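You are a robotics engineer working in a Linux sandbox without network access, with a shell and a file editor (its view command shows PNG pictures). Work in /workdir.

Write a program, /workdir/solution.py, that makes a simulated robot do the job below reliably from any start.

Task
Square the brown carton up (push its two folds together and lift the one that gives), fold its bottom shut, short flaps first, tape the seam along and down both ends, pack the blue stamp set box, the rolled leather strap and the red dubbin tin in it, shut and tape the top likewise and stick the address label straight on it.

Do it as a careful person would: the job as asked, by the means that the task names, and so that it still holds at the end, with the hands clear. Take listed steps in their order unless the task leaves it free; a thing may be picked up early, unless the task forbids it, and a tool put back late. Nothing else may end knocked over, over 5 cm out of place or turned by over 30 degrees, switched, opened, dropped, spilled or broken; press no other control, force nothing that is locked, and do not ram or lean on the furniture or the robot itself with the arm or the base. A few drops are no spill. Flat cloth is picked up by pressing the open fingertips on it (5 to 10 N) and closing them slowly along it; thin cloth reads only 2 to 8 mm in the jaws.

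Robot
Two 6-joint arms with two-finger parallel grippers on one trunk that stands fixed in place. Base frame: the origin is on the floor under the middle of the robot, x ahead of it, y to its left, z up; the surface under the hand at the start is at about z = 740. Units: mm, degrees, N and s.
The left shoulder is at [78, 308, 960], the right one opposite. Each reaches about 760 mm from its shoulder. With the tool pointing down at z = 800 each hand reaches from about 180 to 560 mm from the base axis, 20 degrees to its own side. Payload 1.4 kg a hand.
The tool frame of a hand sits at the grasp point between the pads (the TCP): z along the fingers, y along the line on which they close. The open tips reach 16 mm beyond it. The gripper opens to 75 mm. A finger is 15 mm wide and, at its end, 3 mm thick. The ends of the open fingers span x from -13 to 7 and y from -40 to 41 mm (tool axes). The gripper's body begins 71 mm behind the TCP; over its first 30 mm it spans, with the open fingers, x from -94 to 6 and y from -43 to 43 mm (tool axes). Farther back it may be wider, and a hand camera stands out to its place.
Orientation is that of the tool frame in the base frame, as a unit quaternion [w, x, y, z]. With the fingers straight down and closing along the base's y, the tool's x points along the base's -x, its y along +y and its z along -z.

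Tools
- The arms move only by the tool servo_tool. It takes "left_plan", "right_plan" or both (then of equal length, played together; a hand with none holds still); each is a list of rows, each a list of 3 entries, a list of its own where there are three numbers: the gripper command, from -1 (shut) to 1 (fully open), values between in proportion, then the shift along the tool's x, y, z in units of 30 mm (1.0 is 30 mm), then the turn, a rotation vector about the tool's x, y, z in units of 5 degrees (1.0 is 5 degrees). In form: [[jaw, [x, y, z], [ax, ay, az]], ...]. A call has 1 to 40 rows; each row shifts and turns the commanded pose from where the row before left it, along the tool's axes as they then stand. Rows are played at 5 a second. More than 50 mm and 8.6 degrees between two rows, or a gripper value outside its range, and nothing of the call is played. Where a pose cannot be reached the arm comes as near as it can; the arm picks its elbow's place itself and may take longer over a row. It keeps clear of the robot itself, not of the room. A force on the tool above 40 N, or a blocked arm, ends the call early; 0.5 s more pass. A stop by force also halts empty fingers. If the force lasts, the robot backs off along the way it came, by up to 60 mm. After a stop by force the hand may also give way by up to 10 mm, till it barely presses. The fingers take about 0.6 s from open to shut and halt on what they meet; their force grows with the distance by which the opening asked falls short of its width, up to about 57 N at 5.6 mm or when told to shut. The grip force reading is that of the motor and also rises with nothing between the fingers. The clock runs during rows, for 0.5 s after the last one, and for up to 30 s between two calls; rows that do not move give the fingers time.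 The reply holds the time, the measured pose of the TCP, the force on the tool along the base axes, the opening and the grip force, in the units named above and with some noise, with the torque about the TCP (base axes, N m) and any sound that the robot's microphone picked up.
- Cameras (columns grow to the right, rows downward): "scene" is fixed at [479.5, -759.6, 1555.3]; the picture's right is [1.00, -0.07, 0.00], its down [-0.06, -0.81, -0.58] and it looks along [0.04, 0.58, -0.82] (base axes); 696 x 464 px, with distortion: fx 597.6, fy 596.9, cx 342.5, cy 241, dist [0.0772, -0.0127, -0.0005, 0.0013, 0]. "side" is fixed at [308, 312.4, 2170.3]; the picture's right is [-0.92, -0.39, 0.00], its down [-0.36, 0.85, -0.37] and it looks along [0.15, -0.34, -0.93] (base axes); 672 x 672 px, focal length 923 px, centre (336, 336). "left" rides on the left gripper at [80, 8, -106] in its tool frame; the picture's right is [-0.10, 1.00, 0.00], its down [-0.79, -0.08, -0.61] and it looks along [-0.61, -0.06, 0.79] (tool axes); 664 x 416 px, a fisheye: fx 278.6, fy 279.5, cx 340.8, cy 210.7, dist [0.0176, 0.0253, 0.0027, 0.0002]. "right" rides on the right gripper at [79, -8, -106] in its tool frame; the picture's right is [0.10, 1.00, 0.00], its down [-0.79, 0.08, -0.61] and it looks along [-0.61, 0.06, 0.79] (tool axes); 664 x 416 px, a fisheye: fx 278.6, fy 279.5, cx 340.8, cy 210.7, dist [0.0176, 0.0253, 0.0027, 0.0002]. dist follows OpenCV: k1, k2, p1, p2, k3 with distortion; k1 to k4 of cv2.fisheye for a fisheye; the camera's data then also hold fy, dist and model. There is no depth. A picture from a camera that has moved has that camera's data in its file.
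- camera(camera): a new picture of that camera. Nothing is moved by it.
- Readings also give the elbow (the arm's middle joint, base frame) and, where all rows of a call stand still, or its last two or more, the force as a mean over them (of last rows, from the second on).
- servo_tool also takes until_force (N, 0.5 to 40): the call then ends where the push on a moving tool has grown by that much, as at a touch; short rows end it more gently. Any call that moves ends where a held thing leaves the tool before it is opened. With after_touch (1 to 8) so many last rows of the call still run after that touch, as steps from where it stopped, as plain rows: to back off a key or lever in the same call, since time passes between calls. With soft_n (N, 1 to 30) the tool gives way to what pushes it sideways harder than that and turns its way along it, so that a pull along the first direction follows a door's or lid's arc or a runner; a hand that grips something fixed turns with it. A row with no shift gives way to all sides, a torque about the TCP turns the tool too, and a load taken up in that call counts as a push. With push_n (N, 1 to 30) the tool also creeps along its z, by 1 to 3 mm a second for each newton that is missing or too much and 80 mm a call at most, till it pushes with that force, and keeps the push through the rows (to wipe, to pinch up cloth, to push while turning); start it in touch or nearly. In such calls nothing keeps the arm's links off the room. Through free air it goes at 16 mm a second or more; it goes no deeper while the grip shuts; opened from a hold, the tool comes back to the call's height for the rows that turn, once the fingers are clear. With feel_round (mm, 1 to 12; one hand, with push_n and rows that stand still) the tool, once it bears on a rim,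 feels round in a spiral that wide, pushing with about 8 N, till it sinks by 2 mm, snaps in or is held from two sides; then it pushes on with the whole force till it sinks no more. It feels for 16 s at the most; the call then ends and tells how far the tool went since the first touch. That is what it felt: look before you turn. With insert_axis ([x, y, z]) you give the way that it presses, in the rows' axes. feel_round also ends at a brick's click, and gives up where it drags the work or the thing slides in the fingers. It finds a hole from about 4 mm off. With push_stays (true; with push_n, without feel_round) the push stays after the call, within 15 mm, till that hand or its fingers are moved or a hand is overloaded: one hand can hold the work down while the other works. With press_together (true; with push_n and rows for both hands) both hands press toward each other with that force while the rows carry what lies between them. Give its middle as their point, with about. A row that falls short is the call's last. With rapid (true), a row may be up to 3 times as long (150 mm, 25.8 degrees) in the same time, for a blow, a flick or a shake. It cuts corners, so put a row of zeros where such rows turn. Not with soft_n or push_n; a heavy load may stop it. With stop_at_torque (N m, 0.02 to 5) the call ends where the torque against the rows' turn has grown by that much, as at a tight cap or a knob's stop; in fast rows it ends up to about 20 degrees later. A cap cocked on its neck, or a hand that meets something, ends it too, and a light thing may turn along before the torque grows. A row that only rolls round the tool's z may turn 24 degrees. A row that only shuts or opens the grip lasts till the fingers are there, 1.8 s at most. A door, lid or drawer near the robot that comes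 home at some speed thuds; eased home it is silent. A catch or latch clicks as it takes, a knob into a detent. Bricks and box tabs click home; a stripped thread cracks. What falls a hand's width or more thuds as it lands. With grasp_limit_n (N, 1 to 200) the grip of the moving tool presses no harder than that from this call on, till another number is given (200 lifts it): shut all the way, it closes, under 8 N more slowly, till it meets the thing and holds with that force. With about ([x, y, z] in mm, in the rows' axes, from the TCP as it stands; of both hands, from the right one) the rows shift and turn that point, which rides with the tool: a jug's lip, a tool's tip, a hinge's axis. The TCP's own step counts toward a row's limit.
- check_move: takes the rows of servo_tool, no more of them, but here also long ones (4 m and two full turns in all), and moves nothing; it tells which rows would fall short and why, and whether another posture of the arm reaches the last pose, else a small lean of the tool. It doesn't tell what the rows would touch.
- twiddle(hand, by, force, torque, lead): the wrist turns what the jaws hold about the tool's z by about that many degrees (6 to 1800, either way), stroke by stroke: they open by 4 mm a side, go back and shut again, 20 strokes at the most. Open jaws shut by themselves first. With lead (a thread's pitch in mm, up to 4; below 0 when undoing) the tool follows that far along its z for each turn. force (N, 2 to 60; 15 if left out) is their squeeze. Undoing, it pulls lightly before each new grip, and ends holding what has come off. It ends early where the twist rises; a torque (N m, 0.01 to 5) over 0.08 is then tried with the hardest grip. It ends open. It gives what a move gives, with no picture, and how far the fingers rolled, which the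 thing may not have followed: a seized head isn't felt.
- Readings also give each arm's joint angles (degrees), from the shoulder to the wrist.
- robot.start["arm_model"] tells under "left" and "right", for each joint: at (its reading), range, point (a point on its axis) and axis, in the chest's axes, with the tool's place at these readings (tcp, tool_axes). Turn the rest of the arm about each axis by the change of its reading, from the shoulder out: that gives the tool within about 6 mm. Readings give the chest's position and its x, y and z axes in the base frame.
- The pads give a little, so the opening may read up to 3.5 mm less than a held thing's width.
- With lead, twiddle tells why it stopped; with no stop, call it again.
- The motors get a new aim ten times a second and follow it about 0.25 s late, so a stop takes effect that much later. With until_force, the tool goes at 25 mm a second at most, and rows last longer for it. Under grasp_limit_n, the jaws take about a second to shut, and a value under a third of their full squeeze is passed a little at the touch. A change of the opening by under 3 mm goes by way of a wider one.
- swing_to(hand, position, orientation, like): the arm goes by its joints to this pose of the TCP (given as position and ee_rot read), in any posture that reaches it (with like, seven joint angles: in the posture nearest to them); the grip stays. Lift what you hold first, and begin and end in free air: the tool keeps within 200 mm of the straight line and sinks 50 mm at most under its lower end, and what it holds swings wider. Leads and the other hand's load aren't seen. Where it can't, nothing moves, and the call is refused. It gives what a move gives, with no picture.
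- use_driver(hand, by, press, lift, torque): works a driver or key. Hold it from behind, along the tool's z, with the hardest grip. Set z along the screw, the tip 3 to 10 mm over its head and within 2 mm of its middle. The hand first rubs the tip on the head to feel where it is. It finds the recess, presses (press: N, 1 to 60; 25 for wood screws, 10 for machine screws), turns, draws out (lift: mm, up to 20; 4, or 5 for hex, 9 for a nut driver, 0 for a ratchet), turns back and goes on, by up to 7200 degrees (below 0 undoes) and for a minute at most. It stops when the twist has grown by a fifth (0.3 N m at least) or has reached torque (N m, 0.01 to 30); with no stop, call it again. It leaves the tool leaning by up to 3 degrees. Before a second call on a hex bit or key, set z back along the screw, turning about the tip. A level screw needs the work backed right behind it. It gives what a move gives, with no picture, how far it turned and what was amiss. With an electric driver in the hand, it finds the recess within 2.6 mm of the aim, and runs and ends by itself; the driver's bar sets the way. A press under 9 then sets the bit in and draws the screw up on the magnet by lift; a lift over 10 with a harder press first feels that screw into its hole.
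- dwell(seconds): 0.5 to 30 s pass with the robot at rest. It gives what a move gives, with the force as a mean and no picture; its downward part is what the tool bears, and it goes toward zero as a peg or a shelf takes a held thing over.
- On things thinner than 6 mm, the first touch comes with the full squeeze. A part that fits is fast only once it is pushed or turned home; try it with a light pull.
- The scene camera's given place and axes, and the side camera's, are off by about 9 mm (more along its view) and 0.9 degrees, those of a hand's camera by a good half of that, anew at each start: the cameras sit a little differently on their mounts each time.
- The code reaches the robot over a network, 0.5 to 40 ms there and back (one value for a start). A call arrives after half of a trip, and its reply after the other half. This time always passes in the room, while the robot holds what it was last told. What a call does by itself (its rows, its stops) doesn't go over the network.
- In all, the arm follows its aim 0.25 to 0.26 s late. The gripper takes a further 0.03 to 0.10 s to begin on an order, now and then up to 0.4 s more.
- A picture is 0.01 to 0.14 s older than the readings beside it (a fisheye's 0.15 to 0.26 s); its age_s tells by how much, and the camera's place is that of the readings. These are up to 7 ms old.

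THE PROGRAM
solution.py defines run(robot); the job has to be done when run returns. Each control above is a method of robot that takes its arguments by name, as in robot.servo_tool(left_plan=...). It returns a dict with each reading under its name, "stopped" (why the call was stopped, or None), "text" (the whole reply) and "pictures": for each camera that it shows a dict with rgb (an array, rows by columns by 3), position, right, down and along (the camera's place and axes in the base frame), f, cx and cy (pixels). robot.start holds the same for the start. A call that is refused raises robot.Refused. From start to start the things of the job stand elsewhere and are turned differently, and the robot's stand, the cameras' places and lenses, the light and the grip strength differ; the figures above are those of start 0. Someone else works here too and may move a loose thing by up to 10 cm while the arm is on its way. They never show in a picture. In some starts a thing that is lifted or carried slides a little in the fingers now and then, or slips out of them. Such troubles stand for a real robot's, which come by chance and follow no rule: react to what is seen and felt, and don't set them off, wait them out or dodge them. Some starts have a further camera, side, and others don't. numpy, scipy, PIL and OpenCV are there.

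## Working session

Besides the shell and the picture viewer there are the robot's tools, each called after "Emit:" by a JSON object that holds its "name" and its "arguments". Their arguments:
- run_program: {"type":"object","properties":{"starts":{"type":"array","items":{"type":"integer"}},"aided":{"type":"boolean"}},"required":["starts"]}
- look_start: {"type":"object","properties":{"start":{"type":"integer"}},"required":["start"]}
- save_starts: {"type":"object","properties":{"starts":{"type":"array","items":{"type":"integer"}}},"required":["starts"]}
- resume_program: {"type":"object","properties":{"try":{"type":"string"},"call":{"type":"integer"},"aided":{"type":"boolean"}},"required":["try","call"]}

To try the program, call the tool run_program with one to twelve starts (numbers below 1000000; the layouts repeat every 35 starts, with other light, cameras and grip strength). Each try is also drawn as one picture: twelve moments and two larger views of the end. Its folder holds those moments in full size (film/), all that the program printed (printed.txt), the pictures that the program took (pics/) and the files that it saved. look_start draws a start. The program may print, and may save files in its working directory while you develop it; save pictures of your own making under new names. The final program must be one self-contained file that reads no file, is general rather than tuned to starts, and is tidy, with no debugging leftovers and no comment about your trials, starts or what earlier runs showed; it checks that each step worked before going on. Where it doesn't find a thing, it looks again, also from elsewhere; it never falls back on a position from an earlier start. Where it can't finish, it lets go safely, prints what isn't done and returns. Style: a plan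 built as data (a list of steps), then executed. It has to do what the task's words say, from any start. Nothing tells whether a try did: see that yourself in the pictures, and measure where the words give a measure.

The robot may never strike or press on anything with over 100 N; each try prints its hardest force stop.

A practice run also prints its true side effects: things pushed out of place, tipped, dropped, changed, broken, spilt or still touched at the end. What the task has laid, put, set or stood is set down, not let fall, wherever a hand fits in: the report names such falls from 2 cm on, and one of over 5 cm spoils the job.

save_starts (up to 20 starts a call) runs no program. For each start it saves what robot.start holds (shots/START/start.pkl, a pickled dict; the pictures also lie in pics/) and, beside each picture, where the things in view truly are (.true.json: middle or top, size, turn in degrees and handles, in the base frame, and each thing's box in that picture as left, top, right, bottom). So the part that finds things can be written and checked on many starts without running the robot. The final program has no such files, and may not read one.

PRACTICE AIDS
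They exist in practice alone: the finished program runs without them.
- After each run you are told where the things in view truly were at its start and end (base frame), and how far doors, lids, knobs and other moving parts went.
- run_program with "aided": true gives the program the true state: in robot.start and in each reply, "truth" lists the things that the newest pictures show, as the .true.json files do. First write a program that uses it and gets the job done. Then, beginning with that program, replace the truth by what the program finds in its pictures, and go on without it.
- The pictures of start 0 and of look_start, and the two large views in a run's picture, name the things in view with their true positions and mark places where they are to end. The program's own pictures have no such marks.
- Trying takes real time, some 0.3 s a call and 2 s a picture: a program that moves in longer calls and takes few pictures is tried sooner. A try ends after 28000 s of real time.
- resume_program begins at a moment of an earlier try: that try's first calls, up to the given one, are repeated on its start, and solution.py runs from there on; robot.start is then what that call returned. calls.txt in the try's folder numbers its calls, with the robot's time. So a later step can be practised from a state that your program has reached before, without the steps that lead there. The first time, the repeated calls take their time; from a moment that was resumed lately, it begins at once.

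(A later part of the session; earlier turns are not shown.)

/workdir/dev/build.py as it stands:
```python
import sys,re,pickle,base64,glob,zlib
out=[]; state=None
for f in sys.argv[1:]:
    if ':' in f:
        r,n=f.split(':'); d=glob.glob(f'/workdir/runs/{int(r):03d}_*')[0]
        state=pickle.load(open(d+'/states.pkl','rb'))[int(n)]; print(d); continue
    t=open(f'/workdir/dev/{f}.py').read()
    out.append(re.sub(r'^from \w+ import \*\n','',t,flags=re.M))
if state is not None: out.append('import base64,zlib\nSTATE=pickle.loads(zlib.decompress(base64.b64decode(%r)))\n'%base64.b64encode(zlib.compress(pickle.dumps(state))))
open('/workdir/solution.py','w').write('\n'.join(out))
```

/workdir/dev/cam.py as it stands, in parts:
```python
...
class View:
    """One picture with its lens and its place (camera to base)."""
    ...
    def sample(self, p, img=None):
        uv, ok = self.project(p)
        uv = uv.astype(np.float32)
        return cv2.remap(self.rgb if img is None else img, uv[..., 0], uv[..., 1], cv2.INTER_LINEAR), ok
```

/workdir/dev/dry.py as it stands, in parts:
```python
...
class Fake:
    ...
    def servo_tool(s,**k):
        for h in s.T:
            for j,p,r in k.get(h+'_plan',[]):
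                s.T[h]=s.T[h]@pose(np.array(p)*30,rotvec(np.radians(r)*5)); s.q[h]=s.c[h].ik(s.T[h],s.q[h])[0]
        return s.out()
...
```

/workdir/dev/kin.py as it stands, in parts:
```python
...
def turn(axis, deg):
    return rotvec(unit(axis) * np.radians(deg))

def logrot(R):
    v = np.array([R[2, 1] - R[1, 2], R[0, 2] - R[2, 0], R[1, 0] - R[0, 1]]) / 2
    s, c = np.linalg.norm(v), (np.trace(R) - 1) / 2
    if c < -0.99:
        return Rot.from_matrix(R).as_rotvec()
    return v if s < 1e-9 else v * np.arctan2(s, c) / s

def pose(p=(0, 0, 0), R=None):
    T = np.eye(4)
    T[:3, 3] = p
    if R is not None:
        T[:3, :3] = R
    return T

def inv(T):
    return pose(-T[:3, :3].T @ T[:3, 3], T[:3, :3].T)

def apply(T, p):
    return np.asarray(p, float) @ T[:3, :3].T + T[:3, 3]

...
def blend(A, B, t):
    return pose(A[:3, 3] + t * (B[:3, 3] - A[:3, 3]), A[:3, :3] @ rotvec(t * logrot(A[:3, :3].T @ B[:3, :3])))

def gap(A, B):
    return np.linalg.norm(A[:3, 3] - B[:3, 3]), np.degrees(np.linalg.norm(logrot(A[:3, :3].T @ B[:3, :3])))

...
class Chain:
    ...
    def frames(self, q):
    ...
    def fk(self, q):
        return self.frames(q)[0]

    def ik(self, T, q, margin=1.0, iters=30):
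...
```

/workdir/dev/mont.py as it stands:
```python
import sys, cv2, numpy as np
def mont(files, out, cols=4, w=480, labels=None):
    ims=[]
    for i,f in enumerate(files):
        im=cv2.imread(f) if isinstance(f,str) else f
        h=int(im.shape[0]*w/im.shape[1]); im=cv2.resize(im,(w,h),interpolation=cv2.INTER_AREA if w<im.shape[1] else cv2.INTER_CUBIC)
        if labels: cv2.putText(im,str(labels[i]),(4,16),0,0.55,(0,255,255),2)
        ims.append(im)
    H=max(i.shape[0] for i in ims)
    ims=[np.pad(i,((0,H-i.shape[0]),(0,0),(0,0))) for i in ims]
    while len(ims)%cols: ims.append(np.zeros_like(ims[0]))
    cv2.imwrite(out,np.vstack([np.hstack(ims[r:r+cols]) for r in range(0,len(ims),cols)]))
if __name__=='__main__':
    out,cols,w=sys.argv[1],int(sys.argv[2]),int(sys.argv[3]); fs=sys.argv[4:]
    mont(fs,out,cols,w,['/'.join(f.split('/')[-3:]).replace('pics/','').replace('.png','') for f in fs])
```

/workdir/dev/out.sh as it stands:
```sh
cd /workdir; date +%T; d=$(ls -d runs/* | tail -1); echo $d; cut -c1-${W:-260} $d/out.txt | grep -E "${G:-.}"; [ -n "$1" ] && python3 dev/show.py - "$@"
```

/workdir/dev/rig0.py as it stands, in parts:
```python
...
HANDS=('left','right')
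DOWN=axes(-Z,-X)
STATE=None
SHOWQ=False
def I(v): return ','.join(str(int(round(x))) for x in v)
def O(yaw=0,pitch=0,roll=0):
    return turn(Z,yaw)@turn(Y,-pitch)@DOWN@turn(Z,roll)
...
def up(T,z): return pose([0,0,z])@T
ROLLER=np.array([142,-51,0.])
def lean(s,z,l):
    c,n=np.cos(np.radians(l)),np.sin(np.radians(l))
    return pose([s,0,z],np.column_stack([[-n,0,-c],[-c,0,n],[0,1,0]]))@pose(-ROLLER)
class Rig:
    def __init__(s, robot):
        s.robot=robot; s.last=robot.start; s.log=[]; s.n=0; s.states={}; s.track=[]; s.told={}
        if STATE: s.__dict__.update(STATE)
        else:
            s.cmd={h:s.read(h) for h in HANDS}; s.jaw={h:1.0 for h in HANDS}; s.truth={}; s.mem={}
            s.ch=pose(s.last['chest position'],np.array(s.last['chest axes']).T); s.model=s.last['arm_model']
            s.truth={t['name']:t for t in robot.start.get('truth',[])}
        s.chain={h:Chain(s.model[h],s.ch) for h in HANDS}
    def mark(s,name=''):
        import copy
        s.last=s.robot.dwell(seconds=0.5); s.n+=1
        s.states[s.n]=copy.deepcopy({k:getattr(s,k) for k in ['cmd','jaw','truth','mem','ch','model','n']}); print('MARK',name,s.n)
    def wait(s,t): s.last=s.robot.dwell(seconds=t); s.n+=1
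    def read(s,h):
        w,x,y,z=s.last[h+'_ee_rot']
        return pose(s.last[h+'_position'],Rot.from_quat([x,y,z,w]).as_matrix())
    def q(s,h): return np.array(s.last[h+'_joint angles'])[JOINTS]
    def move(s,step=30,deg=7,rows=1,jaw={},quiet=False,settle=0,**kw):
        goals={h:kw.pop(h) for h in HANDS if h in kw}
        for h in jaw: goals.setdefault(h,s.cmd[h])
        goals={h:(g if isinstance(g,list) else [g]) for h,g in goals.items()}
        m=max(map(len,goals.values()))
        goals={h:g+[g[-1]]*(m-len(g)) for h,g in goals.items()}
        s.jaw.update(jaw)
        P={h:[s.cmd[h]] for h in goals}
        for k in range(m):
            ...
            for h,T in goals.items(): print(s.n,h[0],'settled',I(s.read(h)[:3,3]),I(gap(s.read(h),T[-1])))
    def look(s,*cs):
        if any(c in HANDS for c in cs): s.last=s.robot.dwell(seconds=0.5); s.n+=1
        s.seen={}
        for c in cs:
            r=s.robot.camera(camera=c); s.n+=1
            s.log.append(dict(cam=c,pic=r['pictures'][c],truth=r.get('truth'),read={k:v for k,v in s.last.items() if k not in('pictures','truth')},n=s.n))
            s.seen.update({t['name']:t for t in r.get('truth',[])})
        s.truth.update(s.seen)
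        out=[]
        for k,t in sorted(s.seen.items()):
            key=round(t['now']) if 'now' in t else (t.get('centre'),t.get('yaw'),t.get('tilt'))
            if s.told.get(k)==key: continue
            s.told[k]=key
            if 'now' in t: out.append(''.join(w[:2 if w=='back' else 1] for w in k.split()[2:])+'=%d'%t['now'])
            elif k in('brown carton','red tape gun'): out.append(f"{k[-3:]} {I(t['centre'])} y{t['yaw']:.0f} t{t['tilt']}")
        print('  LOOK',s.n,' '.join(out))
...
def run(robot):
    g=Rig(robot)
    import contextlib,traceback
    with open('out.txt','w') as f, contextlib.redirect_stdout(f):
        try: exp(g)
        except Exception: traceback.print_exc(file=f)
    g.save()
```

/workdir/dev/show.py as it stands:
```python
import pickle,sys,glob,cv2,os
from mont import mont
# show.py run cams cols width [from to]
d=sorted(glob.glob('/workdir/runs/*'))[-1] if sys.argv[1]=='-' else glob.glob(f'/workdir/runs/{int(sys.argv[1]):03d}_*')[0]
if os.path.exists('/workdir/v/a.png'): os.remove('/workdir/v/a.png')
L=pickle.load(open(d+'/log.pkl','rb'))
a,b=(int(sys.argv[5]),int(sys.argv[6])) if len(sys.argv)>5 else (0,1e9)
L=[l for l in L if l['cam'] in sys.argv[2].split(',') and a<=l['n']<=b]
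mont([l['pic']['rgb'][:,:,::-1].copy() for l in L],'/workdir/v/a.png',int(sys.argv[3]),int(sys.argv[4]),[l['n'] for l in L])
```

View /workdir/v/a.png

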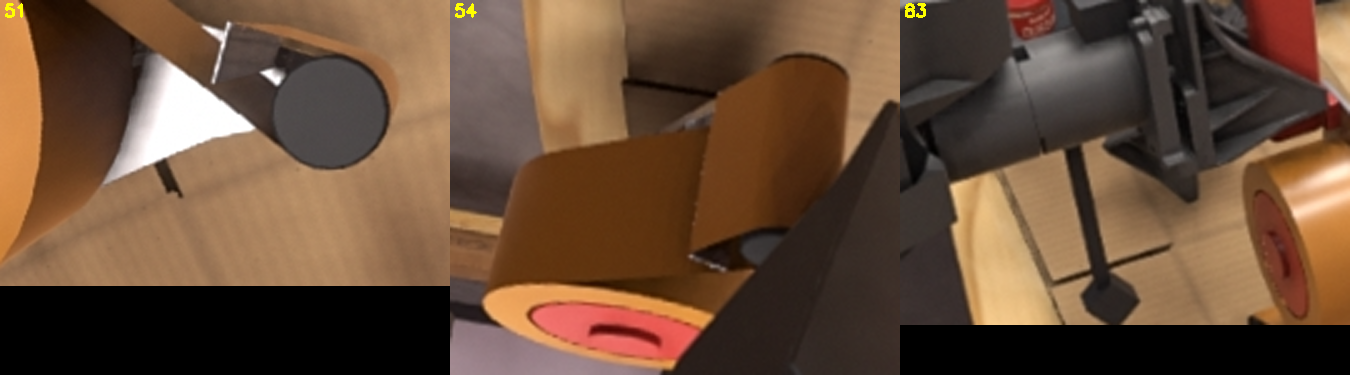

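```bash
cd /workdir; cat > /tmp/m.py <<'E'
import sys; sys.path.insert(0,'/workdir/dev')
from cam import *
import pickle
L={l['n']:l for l in pickle.load(open('/workdir/runs/013_start1/log.pkl','rb'))}
v=View(L[51]['pic']); G=pose([329,-155,827],turn(Z,100)@turn(Y,3))
xs,ys=np.meshgrid(np.arange(-40,180,.3),np.arange(60,-90,-.3))
im,ok=v.sample(apply(G,np.stack([xs,ys,0*xs+27],-1)))
for x in range(-40,180,20): cv2.line(im,(int((x+40)/.3),0),(int((x+40)/.3),600),(0,255,0),1); cv2.putText(im,str(x),(int((x+40)/.3),12),0,.4,(255,255,255))
for y in range(-80,61,20): cv2.line(im,(0,int((60-y)/.3)),(800,int((60-y)/.3)),(0,255,0),1); cv2.putText(im,str(y),(0,int((60-y)/.3)),0,.4,(255,255,255))
b=cv2.resize(L[83]['pic']['rgb'][240:430,270:480],(552,500),interpolation=cv2.INTER_CUBIC)
cv2.imwrite('/workdir/v/a.png',np.hstack([im[:500],b])[:,:,::-1])
print([t for t in L[83]['truth'] if 'gun' in t['name'] or 'tape' in t['name']])
E
python3 /tmp/m.py
```

```text
[{'name': 'red tape gun', 'centre': [438.0, -229.0, 913.0], 'size': [307.0, 125.0, 58.0], 'yaw': -77.0, 'tilt': 91, 'foot_top_z': [751.0, 1076.0], 'handles': [[433.0, -196.0, 1003.0]]}]
```

View /workdir/v/a.png

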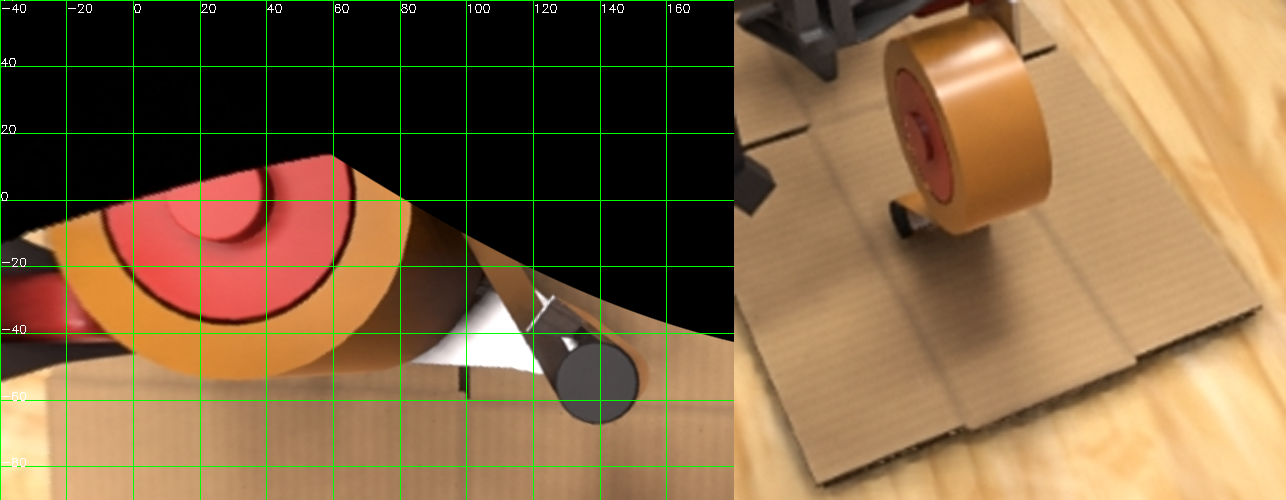

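```bash
cd /workdir; cat > dev/e6.py <<'E'
from rig0 import *
def exp(g):
    F=pose([-45,-15,0],DOWN@turn(Z,180))
    W=pose([450,-290,754],turn(Z,96)); R=lambda s,z,l:W@lean(s,z+12,l)@F
    g.move(right=R(90,40,10),step=8); g.look('scene')
    g.move(right=R(0,30,0),step=15)
    for z in (-10,-20,-30): g.move(right=R(0,z,0),step=5)
    for s in (20,40): g.move(right=R(s,-30,0),step=4)
    g.look('scene'); g.mark()
    for l in (-15,-25,-35,-42): g.move(right=R(40,-25,l),step=6)
    g.look('scene','left')
    for s in (60,80,100): g.move(right=R(s,-25,-42),step=4)
    g.look('scene'); g.mark()
    g.move(right=[R(100,-25,l) for l in (-30,-15,0)],step=8)
    g.move(right=R(130,-25,0),step=4)
    g.look('scene')
    g.move(right=R(140,50,0),step=4)
    g.look('scene','left'); g.mark()
E
python3 dev/build.py kin cam rig0 e6 13:84 && python3 dev/dry.py 1
```

```text
/workdir/runs/013_start1
3,996 e 0,0,0 0,0,0 F -1,0,1 w 75
  LOOK 86 ton 431,-49,742 y-85 t0 babf=0 batf=0 baw=178 fbf=0 ftf=0 lbf=0 ltf=0 lw=2 rbf=0 rtf=0 rw=2 gun 438,-229,913 y-77 t91
87 r 454,-326,983 e 0,0,0 0,0,0 F -1,0,1 w 75
88 r 454,-326,943 e 0,0,0 0,0,0 F -1,0,1 w 75
89 r 454,-326,933 e 0,0,0 0,0,0 F -1,0,1 w 75
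Traceback (most recent call last):
RuntimeError: right out of reach [ 453.8 -325.8  928. ] [-10.7  15.2 162.6 -87.   73.3  -0. ] 4.542834539527622
```

Emit:
{"name": "resume_program", "arguments": {"try": "013_start1", "call": 84, "aided": true}}

```text
start 1: the program ran to its end; ended at 99 s after 5 calls; force stops 0; side effects: prize carton left is still touched; prize tape gun is still touched; picture: runs/014_start1/film.png
truly, at the start (base frame, mm): brown carton middle [424.0, -41.0, 742.0], turned -84.0 degrees; blue stamp set box middle [429.0, 225.0, 762.0], turned -90.0 degrees; brown carton inside top [380.0, -46.0, 828.0], turned -84.0 degrees; rolled leather strap middle [341.0, 268.0, 760.0], turned -90.0 degrees; red dubbin tin middle [341.0, 182.0, 764.0], turned -90.0 degrees; address label middle [537.0, 193.0, 815.0], turned -89.0 degrees; brown carton left bottom flap middle [331.0, -15.0, 749.0], turned to 0.0 degrees (shut 90.0, open 0.0); brown carton front bottom flap middle [331.0, -51.0, 742.0], turned to 0.0 degrees (shut 90.0, open 0.0); brown carton back bottom flap middle [348.0, -220.0, 752.0], turned to 0.0 degrees (shut 90.0, open 0.0); brown carton left wall middle [421.0, -7.0, 749.0], turned to 2.0 degrees (shut 90.0, open 0.0); brown carton right bottom flap middle [355.0, -254.0, 745.0], turned to -0.0 degrees (shut 90.0, open 0.0); brown carton back wall middle [441.0, -211.0, 752.0], turned to 178.0 degrees (shut 90.0, open 0.0); brown carton right wall middle [445.0, -246.0, 745.0], turned to 2.0 degrees (shut 90.0, open 0.0); brown carton left top flap middle [510.0, 2.0, 749.0], turned to 0.0 degrees (shut 90.0, open 0.0); brown carton front top flap middle [518.0, -32.0, 742.0], turned to 0.0 degrees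 (shut 90.0, open 0.0); brown carton back top flap middle [535.0, -201.0, 752.0], turned to 0.0 degrees (shut 90.0, open 0.0)
truly, at the end (base frame, mm): brown carton middle [432.0, -50.0, 742.0], turned -85.0 degrees; blue stamp set box middle [429.0, 225.0, 762.0], turned -90.0 degrees; brown carton inside top [387.0, -54.0, 828.0], turned -85.0 degrees; rolled leather strap middle [341.0, 268.0, 760.0], turned -90.0 degrees; red dubbin tin middle [341.0, 182.0, 764.0], turned -90.0 degrees; address label middle [537.0, 193.0, 815.0], turned -89.0 degrees; brown carton left wall middle [428.0, -15.0, 749.0], turned to 2.0 degrees (shut 90.0, open 0.0); red tape gun middle [459.0, -341.0, 907.0], turned 7.0 degrees; brown carton left bottom flap middle [339.0, -23.0, 749.0], turned to 0.0 degrees (shut 90.0, open 0.0); brown carton front bottom flap middle [338.0, -59.0, 742.0], turned to 0.1 degrees (shut 90.0, open 0.0); brown carton left top flap middle [518.0, -6.0, 749.0], turned to 0.0 degrees (shut 90.0, open 0.0); brown carton front top flap middle [525.0, -41.0, 742.0], turned to 0.0 degrees (shut 90.0, open 0.0); brown carton back wall middle [448.0, -219.0, 751.0], turned to 178.0 degrees (shut 90.0, open 0.0); brown carton back bottom flap middle [354.0, -228.0, 751.0], turned to 0.0 degrees (shut 90.0, open 0.0); brown carton back top flap middle [541.0, -210.0, 751.0], turned to 0.0 degrees (shut 90.0, open 0.0); brown carton right wall middle [451.0, -254.0, 745.0], turned to 2.0 degrees (shut 90.0, open 0.0)
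truly, parts that move: brown carton left bottom flap turns from 90 (shut) to 0 (open) degrees: 0 at the start, 0 to 0 on the way, 0 at the end; brown carton front bottom flap turns from 90 (shut) to 0 (open) degrees: 0 at the start, 0 to 0.1 on the way, 0.1 at the end; brown carton back bottom flap turns from 90 (shut) to 0 (open) degrees: 0 at the start, 0 to 0 on the way, 0 at the end; brown carton left wall turns from 90 (shut) to 0 (open) degrees: 2 at the start, 2 to 2 on the way, 2 at the end; brown carton right bottom flap turns from 90 (shut) to 0 (open) degrees: -0 at the start, -0 to -0 on the way, -0 at the end; brown carton back wall turns from 90 (shut) to 0 (open) degrees: 178 at the start, 178 to 178 on the way, 178 at the end; brown carton right wall turns from 90 (shut) to 0 (open) degrees: 2 at the start, 2 to 2 on the way, 2 at the end; brown carton left top flap turns from 90 (shut) to 0 (open) degrees: 0 at the start, 0 to 0 on the way, 0 at the end
```

```bash
cd /workdir; cat > dev/sc.py <<'E'
# sc.py cam box cols width [run]: the same crop of all pictures of one camera
import pickle,sys,glob
from mont import mont
d=sorted(glob.glob('/workdir/runs/*'))[-1] if len(sys.argv)<6 else glob.glob(f'/workdir/runs/{int(sys.argv[5]):03d}_*')[0]
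L=[l for l in pickle.load(open(d+'/log.pkl','rb')) if l['cam']==sys.argv[1]]
x0,y0,x1,y1=map(int,sys.argv[2].split(','))
mont([l['pic']['rgb'][y0:y1,x0:x1,::-1].copy() for l in L],'/workdir/v/a.png',int(sys.argv[3]),int(sys.argv[4]),[l['n'] for l in L])
E
sh dev/out.sh; python3 dev/sc.py scene 260,170,490,420 3 330
```

```text
16:14:33
runs/014_start1
85 r 438,-204,980 e -3,0,-16 -1,3,0 F 0,0,-6 w 22
  LOOK 86 ton 431,-49,742 y-85 t0 babf=0 batf=0 baw=178 fbf=0 ftf=0 lbf=0 ltf=0 lw=2 rw=2 gun 434,-230,942 y-80 t91
87 r 448,-327,958 e -6,-1,-25 1,6,-1 F -2,1,-3 w 22
88 r 456,-326,947 e 3,0,4 1,0,0 F 0,1,4 w 22
89 r 457,-324,945 e 3,2,12 1,-2,0 F -1,-1,4 w 22
Traceback (most recent call last):
  File "solution.py", line 241, in run
    try: exp(g)
         ~~~^^^
  File "solution.py", line 250, in exp
    for z in (-10,-20,-30): g.move(right=R(0,z,0),step=5)
                            ~~~~~~^^^^^^^^^^^^^^^^^^^^^^^
  File "solution.py", line 201, in move
    if e>1.5: raise RuntimeError(f'{h} out of reach {T[:3,3]} {q} {e}')
              ^^^^^^^^^^^^^^^^^^^^^^^^^^^^^^^^^^^^^^^^^^^^^^^^^^^^^^^^^
RuntimeError: right out of reach [ 453.8 -325.8  928. ] [-10.7  15.2 162.6 -87.   73.3  -0. ] 4.542834539528487
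```

View /workdir/v/a.png

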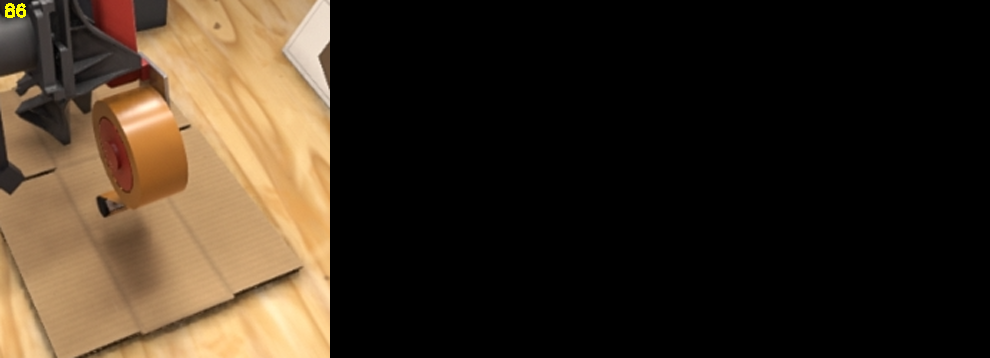

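```bash
cd /workdir; cat > /tmp/k.py <<'E'
import sys; sys.path.insert(0,'/workdir/dev')
from kin import *
import pickle,glob
np.set_printoptions(precision=2,suppress=True,linewidth=200)
d=pickle.load(open('/workdir/shots/1/start.pkl','rb'))
C={h:Chain(d['arm_model'][h],pose(d['chest position'],np.array(d['chest axes']).T)) for h in('left','right')}
A=[];B=[]
for f in sorted(glob.glob('/workdir/runs/*_start1/track.pkl')):
    for h,qc,q,F,M in pickle.load(open(f,'rb')):
        if np.abs(qc-q).max()>25: continue
        T,p,a=C[h].frames(q)
        tau=np.cross(a,T[:3,3]-p)@np.array(F)/1000+a@np.array(M)
        A.append(np.radians(q-qc)); B.append(tau)
A=np.array(A);B=np.array(B); print(len(A))
for j in range(6):
    w=np.ones(len(A))
    for _ in range(20):
        c=np.polyfit(A[:,j],B[:,j],1,w=w); r=B[:,j]-np.polyval(c,A[:,j]); w=1/np.sqrt(1+(r/(2*np.median(abs(r))))**2)
    print(j,c,'res',np.median(abs(r)),'dq deg pct',np.degrees(np.percentile(A[:,j],[2,25,50,75,98])))
E
python3 /tmp/k.py
```

```text
102
0 [18.65 -0.05] res 0.2116847947156297 dq deg pct [-1.01 -0.21  0.01  0.17  0.38]
1 [18.67  0.01] res 0.38194015510302104 dq deg pct [-1.05 -0.24  0.04  0.35  1.1 ]
2 [30.56  0.22] res 0.5666914071338607 dq deg pct [-1.34 -0.43 -0.23  0.09  0.6 ]
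3 [8.61 0.  ] res 0.3079119832053926 dq deg pct [-3.84 -0.59  0.3   0.96  5.3 ]
4 [14.32 -0.01] res 0.11765282062080111 dq deg pct [-0.99 -0.25  0.17  0.81  7.11]
5 [6.1  0.02] res 0.05137896034836725 dq deg pct [-3.61 -0.87  0.03  0.68  1.8 ]
```

```bash
cd /workdir; python3 - <<'E'
s=open('dev/rig0.py').read()
a=s.index("    def move("); b=s.index("    def look(")
new='''    def sag(s,h,q,push):
        T,p,a=s.chain[h].frames(q); tau=np.zeros(6)
        for f,at in ((push[:3],push[3:]),(Z*s.load[h][0],s.load[h][1:])):
            tau+=np.cross(a,apply(T,at)-p)@f/1000
        return np.degrees(tau/KP)
    def move(s,step=30,deg=7,rows=1,jaw={},quiet=False,settle=0,push={},**kw):
        goals={h:kw.pop(h) for h in HANDS if h in kw}
        for h in [*jaw,*push]: goals.setdefault(h,s.des[h])
        goals={h:(g if isinstance(g,list) else [g]) for h,g in goals.items()}
        m=max(map(len,goals.values()))
        goals={h:g+[g[-1]]*(m-len(g)) for h,g in goals.items()}
        s.jaw.update(jaw)
        P={h:[s.des[h]] for h in goals}
        if push: rows=max(rows,-(-4//m))
        for k in range(m):
            n=max([rows]+[int(np.ceil(max(gap(P[h][-1],T[k])[0]/step,gap(P[h][-1],T[k])[1]/deg))) for h,T in goals.items()])
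            for h,T in goals.items(): P[h]+=[blend(P[h][-1],T[k],i/n) for i in range(1,n+1)]
        Q={}; C={}
        for h,p in P.items():
            q=s.q(h); C[h]=[s.cmd[h]]
            w1=np.r_[push[h],-2,0,14][:6] if h in push else s.push[h]
            b1=s.bias[h]*np.exp(-gap(p[0],p[-1])[0]/60)
            for i,T in enumerate(p[1:]):
                t=(i+1)/(len(p)-1)
                q,e=s.chain[h].ik(T,q)
                qc=q+s.sag(h,q,s.push[h])*(1-t)+s.sag(h,q,w1)*t+s.bias[h]*(1-t)+b1*t
                r=s.chain[h].range
                if e>1.5 or (qc<r[:,0]).any() or (qc>r[:,1]).any(): raise RuntimeError(f'{h} out of reach {T[:3,3]} {qc} {e}')
                C[h].append(s.chain[h].fk(qc))
            Q[h]=qc; s.push[h]=w1; s.bias[h]=b1
        for a in range(0,len(p)-1,40):
            plans={h+'_plan':[[s.jaw[h],((inv(A)@B)[:3,3]/30).tolist(),(np.degrees(logrot(A[:3,:3].T@B[:3,:3]))/5).tolist()] for A,B in zip(p[a:a+40],p[a+1:a+41])] for h,p in C.items()}
            s.last=s.robot.servo_tool(**plans,**kw); s.n+=1
            notes=[(k,v) for k,v in s.last.items() if ('_' not in k and k not in('stopped','text','time','pictures','truth','stops so far') and 'chest' not in k and 'allow a' not in k)]
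            bad=s.last['stopped'] or any('reach' in k for k,v in notes)
            if notes: print('  !!',notes)
            if bad: break
        for h,T in goals.items():
            s.cmd[h],s.des[h]=(s.read(h),s.read(h)) if bad else (C[h][-1],T[-1])
            if bad: s.push[h]=np.zeros(6); s.bias[h]=np.zeros(6)
            s.track.append((h,Q[h],s.q(h),s.last[h+'_ft_force'],s.last[h+'_moment']))
        for k in range(settle):
            for h in goals: s.bias[h]=s.bias[h]+s.chain[h].ik(s.des[h],s.q(h))[0]-s.chain[h].ik(s.read(h),s.q(h))[0]
            s.move(**{h:s.des[h] for h in goals},quiet=True)
        for h,T in goals.items():
            T=T[-1]; M=s.read(h)
            if not quiet: print(s.n,h[0],I(M[:3,3]),'e',I(M[:3,3]-T[:3,3]),I(np.degrees(logrot(M[:3,:3]@T[:3,:3].T))),'F',I(s.last[h+'_ft_force']),'w',round(s.last[h+'_width']),*(['q',I(s.q(h))] if SHOWQ else []))
'''
s=s[:a]+new+s[b:]
s=s.replace("STATE=None","STATE=None\nKP=np.array([80,80,80,10,10,10.])")
s=s.replace("        s.chain={h:Chain","""        if 'des' not in s.__dict__:
            s.des=dict(s.cmd); s.push={h:np.zeros(6) for h in HANDS}; s.bias=dict(s.push); s.load={h:np.zeros(4) for h in HANDS}
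        s.chain={h:Chain""").replace("['cmd','jaw',","['cmd','des','push','bias','load','jaw',")
s=s.replace("traceback.print_exc(file=f)","print('Traceback',*[l for l in traceback.format_exc().split('\\n')[4:] if '~' not in l and '^^' not in l and 'File' not in l],sep='\\n')")
open('dev/rig0.py','w').write(s)
E
sed -i 's/t.index(.Traceback.)-300/t.index("Traceback")-60/' dev/dry.py
cat > dev/e6.py <<'E'
from rig0 import *
def exp(g):
    F=pose([-45,-15,0],DOWN@turn(Z,180))
    W=pose([475,-290,754],turn(Z,96)); R=lambda s,z,l:W@lean(s,z+12,l)@F
    g.load['right']=np.r_[4.4,apply(inv(F),[15,0,0])]
    P=lambda n,t=0:{'right':np.r_[W[:3,:3]@[t,0,-n],apply(inv(F),ROLLER)]}
    g.move(right=R(90,30,10),step=8)
    g.move(right=R(20,20,0),step=15)
    g.move(right=R(20,0,0),step=5)
    g.move(push=P(12))
    for s in (40,60): g.move(right=R(s,0,0),step=4)
    g.look('scene'); g.mark()
    for l in (-15,-25,-35): g.move(right=R(80,0,l),step=6,push=P(7))
    g.look('scene','left')
    for s in (100,120,140): g.move(right=R(s,0,-35),step=4)
    g.look('scene'); g.mark()
    g.move(right=R(140,50,-20),step=4,push=P(0))
    g.look('scene','left'); g.mark()
E
python3 dev/build.py kin cam rig0 e6 13:84 && python3 dev/dry.py 1
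```

```text
/workdir/runs/013_start1
MARK  92
93 r 470,-295,918 e -5,-2,-20 -3,4,0 F -1,0,1 w 75
Traceback
    for l in (-15,-25,-35): g.move(right=R(80,0,l),step=6,push=P(7))
    if e>1.5 or (qc<r[:,0]).any() or (qc>r[:,1]).any(): raise RuntimeError(f'{h} out of reach {T[:3,3]} {qc} {e}')
RuntimeError: right out of reach [ 477.8 -316.8  923.1] [-11.4  21.8 156.8 -84.9  72.6  19. ] 3.732830738297086
```

```bash
cd /workdir; sed -i 's/\[475,-290,754\]/[530,-290,754]/' dev/e6.py; python3 dev/build.py kin cam rig0 e6 13:84 && python3 dev/dry.py 1
```

```text
/workdir/runs/013_start1
LOOK 98 
99 r 530,-329,883 e -3,-3,-16 -5,2,0 F -1,0,1 w 75
Traceback
    for s in (100,120,140): g.move(right=R(s,0,-35),step=4)
    if e>1.5 or (qc<r[:,0]).any() or (qc>r[:,1]).any(): raise RuntimeError(f'{h} out of reach {T[:3,3]} {qc} {e}')
RuntimeError: right out of reach [ 532.8 -316.6  898.5] [-10.8  35.5 143.  -85.1  73.3  29.7] 2.2031242712582384
```

```bash
cd /workdir; sed -i 's/\[530,-290,754\]/[555,-290,754]/' dev/e6.py; python3 dev/build.py kin cam rig0 e6 13:84 && python3 dev/dry.py 1
```

```text
/workdir/runs/013_start1
dry ok
```

Emit:
{"name": "resume_program", "arguments": {"try": "013_start1", "call": 84, "aided": true}}

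```text
start 1: the program ran to its end; ended at 123 s after 24 calls; force stops 0; side effects: prize carton left is still touched; prize tape gun is still touched; picture: runs/015_start1/film.png
truly, at the start (base frame, mm): brown carton middle [424.0, -41.0, 742.0], turned -84.0 degrees; blue stamp set box middle [429.0, 225.0, 762.0], turned -90.0 degrees; brown carton inside top [380.0, -46.0, 828.0], turned -84.0 degrees; rolled leather strap middle [341.0, 268.0, 760.0], turned -90.0 degrees; red dubbin tin middle [341.0, 182.0, 764.0], turned -90.0 degrees; address label middle [537.0, 193.0, 815.0], turned -89.0 degrees; brown carton left bottom flap middle [331.0, -15.0, 749.0], turned to 0.0 degrees (shut 90.0, open 0.0); brown carton front bottom flap middle [331.0, -51.0, 742.0], turned to 0.0 degrees (shut 90.0, open 0.0); brown carton back bottom flap middle [348.0, -220.0, 752.0], turned to 0.0 degrees (shut 90.0, open 0.0); brown carton left wall middle [421.0, -7.0, 749.0], turned to 2.0 degrees (shut 90.0, open 0.0); brown carton right bottom flap middle [355.0, -254.0, 745.0], turned to -0.0 degrees (shut 90.0, open 0.0); brown carton back wall middle [441.0, -211.0, 752.0], turned to 178.0 degrees (shut 90.0, open 0.0); brown carton right wall middle [445.0, -246.0, 745.0], turned to 2.0 degrees (shut 90.0, open 0.0); brown carton left top flap middle [510.0, 2.0, 749.0], turned to 0.0 degrees (shut 90.0, open 0.0); brown carton front top flap middle [518.0, -32.0, 742.0], turned to 0.0 degrees (shut 90.0, open 0.0); brown carton back top flap middle [535.0, -201.0, 752.0], turned to 0.0 degrees (shut 90.0, open 0.0)
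truly, at the end (base frame, mm): brown carton middle [432.0, -50.0, 742.0], turned -85.0 degrees; blue stamp set box middle [429.0, 225.0, 762.0], turned -90.0 degrees; brown carton inside top [388.0, -55.0, 828.0], turned -85.0 degrees; rolled leather strap middle [341.0, 268.0, 760.0], turned -90.0 degrees; red dubbin tin middle [341.0, 182.0, 764.0], turned -90.0 degrees; address label middle [537.0, 193.0, 815.0], turned -89.0 degrees; brown carton left wall middle [429.0, -15.0, 749.0], turned to 2.0 degrees (shut 90.0, open 0.0); red tape gun middle [555.0, -246.0, 956.0], turned 74.0 degrees; brown carton left bottom flap middle [339.0, -24.0, 749.0], turned to 0.0 degrees (shut 90.0, open 0.0); brown carton front bottom flap middle [339.0, -59.0, 742.0], turned to 0.1 degrees (shut 90.0, open 0.0); brown carton left top flap middle [518.0, -7.0, 749.0], turned to 0.0 degrees (shut 90.0, open 0.0); brown carton front top flap middle [525.0, -41.0, 742.0], turned to 0.0 degrees (shut 90.0, open 0.0); brown carton back wall middle [448.0, -219.0, 752.0], turned to 178.0 degrees (shut 90.0, open 0.0); brown carton back bottom flap middle [355.0, -228.0, 752.0], turned to 0.0 degrees (shut 90.0, open 0.0); brown carton back top flap middle [542.0, -210.0, 751.0], turned to 0.4 degrees (shut 90.0, open 0.0); brown carton right wall middle [452.0, -255.0, 745.0], turned to 2.0 degrees (shut 90.0, open 0.0)
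truly, parts that move: brown carton left bottom flap turns from 90 (shut) to 0 (open) degrees: 0 at the start, 0 to 0 on the way, 0 at the end; brown carton front bottom flap turns from 90 (shut) to 0 (open) degrees: 0 at the start, 0 to 0.1 on the way, 0.1 at the end; brown carton back bottom flap turns from 90 (shut) to 0 (open) degrees: 0 at the start, 0 to 0 on the way, 0 at the end; brown carton left wall turns from 90 (shut) to 0 (open) degrees: 2 at the start, 2 to 2 on the way, 2 at the end; brown carton right bottom flap turns from 90 (shut) to 0 (open) degrees: -0 at the start, -0 to -0 on the way, -0 at the end; brown carton back wall turns from 90 (shut) to 0 (open) degrees: 178 at the start, 178 to 178 on the way, 178 at the end; brown carton right wall turns from 90 (shut) to 0 (open) degrees: 2 at the start, 2 to 2 on the way, 2 at the end; brown carton left top flap turns from 90 (shut) to 0 (open) degrees: 0 at the start, 0 to 0 on the way, 0 at the end
```

```bash
cd /workdir; sh dev/out.sh; python3 dev/sc.py scene 300,170,530,420 4 330
```

```text
16:22:08
runs/015_start1
85 r 550,-203,1015 e 4,1,28 2,-4,-1 F -2,0,-3 w 22
86 r 562,-308,992 e 5,-2,19 -1,-3,-1 F -3,0,-2 w 22
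87 r 562,-306,974 e 6,0,21 -1,-3,-1 F 0,0,-2 w 22
88 r 553,-307,939 e -4,-1,-14 0,1,-1 F -2,0,14 w 22
89 r 552,-292,940 e -3,-6,-13 -2,1,-1 F 1,-2,11 w 22
90 r 550,-271,940 e -3,-5,-13 -2,0,-1 F 2,-1,12 w 22
  LOOK 91 ton 432,-50,744 y-85 t1 babf=0 batf=0 baw=178 fbf=0 ftf=0 lbf=0 ltf=0 lw=2 rtf=0 gun 550,-292,907 y-25 t95
MARK  92
93 r 556,-297,934 e 0,-3,-4 -2,0,-2 F 0,0,4 w 22
94 r 559,-325,917 e 1,-4,-3 -1,0,-1 F -1,0,4 w 22
95 r 562,-350,897 e 1,-4,-2 -1,0,-2 F 0,0,5 w 22
  LOOK 98 ton 432,-50,742 y-85 t0 gun 560,-339,855 y86 t94
99 r 559,-328,895 e 1,-1,-3 0,0,0 F 0,-2,4 w 22
100 r 556,-307,894 e -1,0,-4 0,0,0 F 1,-1,3 w 22
101 r 555,-287,894 e 0,0,-4 0,0,0 F 0,-2,2 w 22
  LOOK 102 rw=2 gun 552,-276,853 y87 t94
MARK  103
104 r 555,-244,1002 e 4,4,23 1,-4,0 F -1,0,-6 w 22
  LOOK 107 gun 555,-246,956 y74 t98
MARK  108
```

View /workdir/v/a.png

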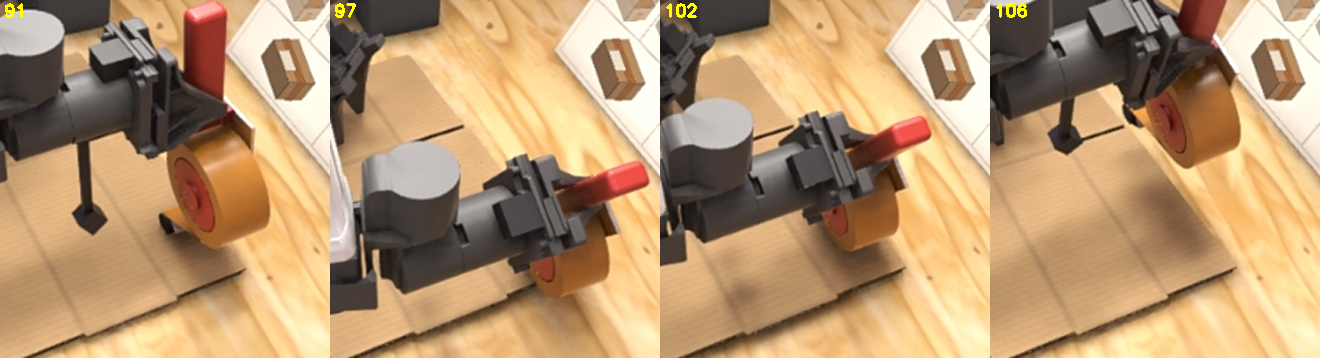

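```bash
cd /workdir; cat > /tmp/k.py <<'E'
import sys; sys.path.insert(0,'/workdir/dev')
from kin import *
import pickle,glob
np.set_printoptions(precision=2,suppress=True,linewidth=200)
d=pickle.load(open('/workdir/shots/1/start.pkl','rb'))
C={h:Chain(d['arm_model'][h],pose(d['chest position'],np.array(d['chest axes']).T)) for h in('left','right')}
for f in ['014','015']:
    for h,qc,q,F,M in pickle.load(open(f'/workdir/runs/{f}_start1/track.pkl','rb'))[:7]:
        T,p,a=C[h].frames(q)
        tau=np.cross(a,T[:3,3]-p)@np.array(F)/1000+a@np.array(M)
        print(f,'dq',q-qc,'tau',tau,'arm',np.cross(a,T[:3,3]-p)[1:4,2]/1000)
E
python3 /tmp/k.py
```

```text
014 dq [-0.02  0.75  0.43  2.03 -0.29  0.51] tau [-0.05  2.08  2.19  1.24 -0.01  0.18] arm [-0.37 -0.4  -0.23]
014 dq [ 0.29  0.38  0.44  4.97  1.51 -0.39] tau [ 0.42  1.07  1.67  0.83 -0.21  0.14] arm [-0.37 -0.38 -0.23]
014 dq [-0.01  0.01 -0.55 -0.08  0.21  1.31] tau [ 0.33 -1.25 -0.98 -0.66 -0.13  0.37] arm [-0.37 -0.33 -0.23]
014 dq [ 0.29 -0.59 -0.42 -1.6   0.21  1.61] tau [-0.31 -1.3  -0.87 -0.7   0.11  0.35] arm [-0.37 -0.32 -0.23]
015 dq [0.21 0.1  0.32 3.4  0.83 1.23] tau [0.05 1.48 1.78 0.82 0.09 0.17] arm [-0.48 -0.42 -0.24]
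015 dq [ 0.5   0.38  0.2   5.44  1.73 -0.52] tau [ 0.02  1.19  1.68  0.79 -0.04  0.11] arm [-0.48 -0.41 -0.24]
015 dq [ 0.3   0.11  0.05  5.81  1.03 -0.22] tau [ 0.06  1.18  0.98  0.64 -0.02  0.12] arm [-0.48 -0.39 -0.24]
015 dq [  0.1   -0.84  -0.75 -11.7    0.73   2.56] tau [ 0.04 -6.25 -4.33 -2.85 -0.06  0.58] arm [-0.47 -0.37 -0.24]
015 dq [ -0.42  -0.72  -0.99 -12.14   0.6    0.76] tau [-0.85 -5.31 -4.42 -2.76  0.27  0.05] arm [-0.47 -0.37 -0.24]
015 dq [ -0.1   -0.49  -1.03 -12.78   0.82   0.56] tau [-0.62 -5.85 -4.99 -3.01  0.17  0.09] arm [-0.47 -0.37 -0.24]
015 dq [ 0.46 -0.12 -0.34 -3.81  2.08  1.39] tau [-0.2  -1.93 -1.39 -0.95  0.09  0.48] arm [-0.47 -0.36 -0.24]
```

```bash
cd /workdir; sed -i 's/KP=np.array(\[80,80,80,10,10,10.\])/KP=np.array([300,350,280,12,12,12.])/' dev/rig0.py
cat > dev/e7.py <<'E'
from rig0 import *
def exp(g):
    F=pose([-45,-15,0],turn(Y,-1.5)@DOWN@turn(Z,180))
    R=lambda s,z,l:W@lean(s,z+12,l)@F
    P=lambda n,t=0:{'right':np.r_[W[:3,:3]@[t,0,-n],apply(inv(F),ROLLER)]}
    g.move(left=up(g.des['left'],50),quiet=True); g.move(left=pose([400,350,950],O(0,30)),quiet=True)
    for p,l,d in (([555,-270,752],35,50),([555,-170,752],0,-50),([540,-440,740],20,50),([435,-70,751],0,50)):
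        W=pose(p,turn(Z,96))
        g.move(right=R(0,40,l),quiet=True)
        g.move(right=R(0,8,l),step=8,settle=2)
        g.move(right=R(0,0,l),step=4,push=P(8))
        g.look('scene')
        g.move(right=R(d,0,l),step=4)
        g.move(right=R(d*1.5,50,l),step=8,push=P(0))
        g.look('scene'); g.mark()
E
python3 dev/build.py kin cam rig0 e7 15:108 && python3 dev/dry.py 1
```

```text
/workdir/runs/015_start1
dry ok
```

Emit:
{"name": "resume_program", "arguments": {"try": "015_start1", "call": 108, "aided": true}}

```text
start 1: the program ran to its end; ended at 177 s after 42 calls; force stops 0; side effects: prize tape gun is still touched; picture: runs/016_start1/film.png
truly, at the start (base frame, mm): brown carton middle [424.0, -41.0, 742.0], turned -84.0 degrees; blue stamp set box middle [429.0, 225.0, 762.0], turned -90.0 degrees; brown carton inside top [380.0, -46.0, 828.0], turned -84.0 degrees; rolled leather strap middle [341.0, 268.0, 760.0], turned -90.0 degrees; red dubbin tin middle [341.0, 182.0, 764.0], turned -90.0 degrees; address label middle [537.0, 193.0, 815.0], turned -89.0 degrees; brown carton left bottom flap middle [331.0, -15.0, 749.0], turned to 0.0 degrees (shut 90.0, open 0.0); brown carton front bottom flap middle [331.0, -51.0, 742.0], turned to 0.0 degrees (shut 90.0, open 0.0); brown carton back bottom flap middle [348.0, -220.0, 752.0], turned to 0.0 degrees (shut 90.0, open 0.0); brown carton left wall middle [421.0, -7.0, 749.0], turned to 2.0 degrees (shut 90.0, open 0.0); brown carton right bottom flap middle [355.0, -254.0, 745.0], turned to -0.0 degrees (shut 90.0, open 0.0); brown carton back wall middle [441.0, -211.0, 752.0], turned to 178.0 degrees (shut 90.0, open 0.0); brown carton right wall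 middle [445.0, -246.0, 745.0], turned to 2.0 degrees (shut 90.0, open 0.0); brown carton left top flap middle [510.0, 2.0, 749.0], turned to 0.0 degrees (shut 90.0, open 0.0); brown carton front top flap middle [518.0, -32.0, 742.0], turned to 0.0 degrees (shut 90.0, open 0.0); brown carton back top flap middle [535.0, -201.0, 752.0], turned to 0.0 degrees (shut 90.0, open 0.0)
truly, at the end (base frame, mm): brown carton middle [432.0, -50.0, 742.0], turned -85.0 degrees; blue stamp set box middle [429.0, 225.0, 762.0], turned -90.0 degrees; brown carton inside top [388.0, -55.0, 828.0], turned -85.0 degrees; rolled leather strap middle [341.0, 268.0, 760.0], turned -90.0 degrees; red dubbin tin middle [341.0, 182.0, 764.0], turned -90.0 degrees; address label middle [537.0, 193.0, 815.0], turned -89.0 degrees; red tape gun middle [432.0, -49.0, 957.0], turned 3.0 degrees; prize tray middle [383.0, 225.0, 746.0], turned -90.0 degrees; brown carton left wall middle [429.0, -15.0, 749.0], turned to 2.0 degrees (shut 90.0, open 0.0); brown carton left bottom flap middle [339.0, -24.0, 749.0], turned to 0.0 degrees (shut 90.0, open 0.0); brown carton left top flap middle [518.0, -7.0, 749.0], turned to 0.0 degrees (shut 90.0, open 0.0); brown carton front bottom flap middle [339.0, -59.0, 742.0], turned to 0.1 degrees (shut 90.0, open 0.0); brown carton front top flap middle [525.0, -41.0, 742.0], turned to 0.0 degrees (shut 90.0, open 0.0); label feeder middle [563.0, 194.0, 777.0], turned -89.0 degrees; brown carton back wall middle [448.0, -219.0, 752.0], turned to 178.0 degrees (shut 90.0, open 0.0); brown carton back bottom flap middle [355.0, -228.0, 752.0], turned to 0.0 degrees (shut 90.0, open 0.0)
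truly, parts that move: brown carton left bottom flap turns from 90 (shut) to 0 (open) degrees: 0 at the start, 0 to 0 on the way, 0 at the end; brown carton front bottom flap turns from 90 (shut) to 0 (open) degrees: 0 at the start, 0 to 0.1 on the way, 0.1 at the end; brown carton back bottom flap turns from 90 (shut) to 0 (open) degrees: 0 at the start, 0 to 0 on the way, 0 at the end; brown carton left wall turns from 90 (shut) to 0 (open) degrees: 2 at the start, 2 to 2 on the way, 2 at the end; brown carton right bottom flap turns from 90 (shut) to 0 (open) degrees: -0 at the start, -0 to -0 on the way, 0 at the end; brown carton back wall turns from 90 (shut) to 0 (open) degrees: 178 at the start, 178 to 178 on the way, 178 at the end; brown carton right wall turns from 90 (shut) to 0 (open) degrees: 2 at the start, 2 to 2 on the way, 2 at the end; brown carton left top flap turns from 90 (shut) to 0 (open) degrees: 0 at the start, 0 to 0 on the way, 0 at the end
```

```bash
cd /workdir; sh dev/out.sh; python3 dev/sc.py scene 270,140,560,464 4 300
```

```text
16:26:14
runs/016_start1
114 r 547,-193,946 e 0,0,1 0,0,0 F 0,0,-3 w 22
115 r 542,-192,925 e -5,0,-13 -1,3,0 F 0,0,4 w 22
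  LOOK 116 ton 432,-50,746 y-85 t2 babf=0 batf=0 baw=178 ftf=0 ltf=0 rbf=0 rtf=0 rw=2 gun 540,-234,905 y-84 t90
117 r 539,-143,925 e -2,0,-13 -2,2,0 F -1,-2,3 w 22
118 r 544,-115,991 e 5,3,3 1,-1,0 F 0,0,-6 w 22
  LOOK 119 ton 432,-50,742 y-85 t0 lw=2 gun 543,-156,965 y-79 t93
MARK  120
124 r 559,-206,959 e 0,0,0 0,0,0 F 0,0,-3 w 22
125 r 558,-206,945 e -1,0,-6 0,1,0 F -1,0,6 w 22
  LOOK 126 ton 432,-50,746 y-85 t2 gun 555,-222,906 y-3 t92
127 r 563,-254,943 e -1,1,-8 1,1,0 F 1,2,3 w 22
128 r 571,-280,1005 e 5,0,4 0,-1,-1 F 0,0,-6 w 22
  LOOK 129 ton 432,-50,742 y-85 t0 gun 569,-296,961 y-2 t94
MARK  130
134 r 537,-409,948 e 0,1,0 0,0,0 F 1,0,-2 w 22
135 r 533,-407,933 e -4,3,-7 0,1,0 F -1,1,5 w 22
  LOOK 136 gun 532,-438,902 y-80 t92
137 r 531,-360,932 e -1,1,-8 -1,2,0 F 3,-2,1 w 22
138 r 529,-334,993 e 0,1,3 0,-1,1 F 0,0,-6 w 22
  LOOK 139 gun 529,-367,960 y-74 t94
MARK  140
144 r 439,-105,960 e 0,1,2 0,0,0 F 1,1,-5 w 22
145 r 436,-107,946 e -3,-2,-4 -1,1,0 F 0,-1,5 w 22
  LOOK 146 fbf=0 lbf=0 gun 433,-127,907 y-23 t92
147 r 434,-58,945 e 1,-2,-5 -1,1,0 F 0,-2,4 w 22
148 r 434,-30,1001 e 3,1,1 1,-1,0 F 0,0,-6 w 22
  LOOK 149 gun 432,-48,958 y7 t93
MARK  150
```

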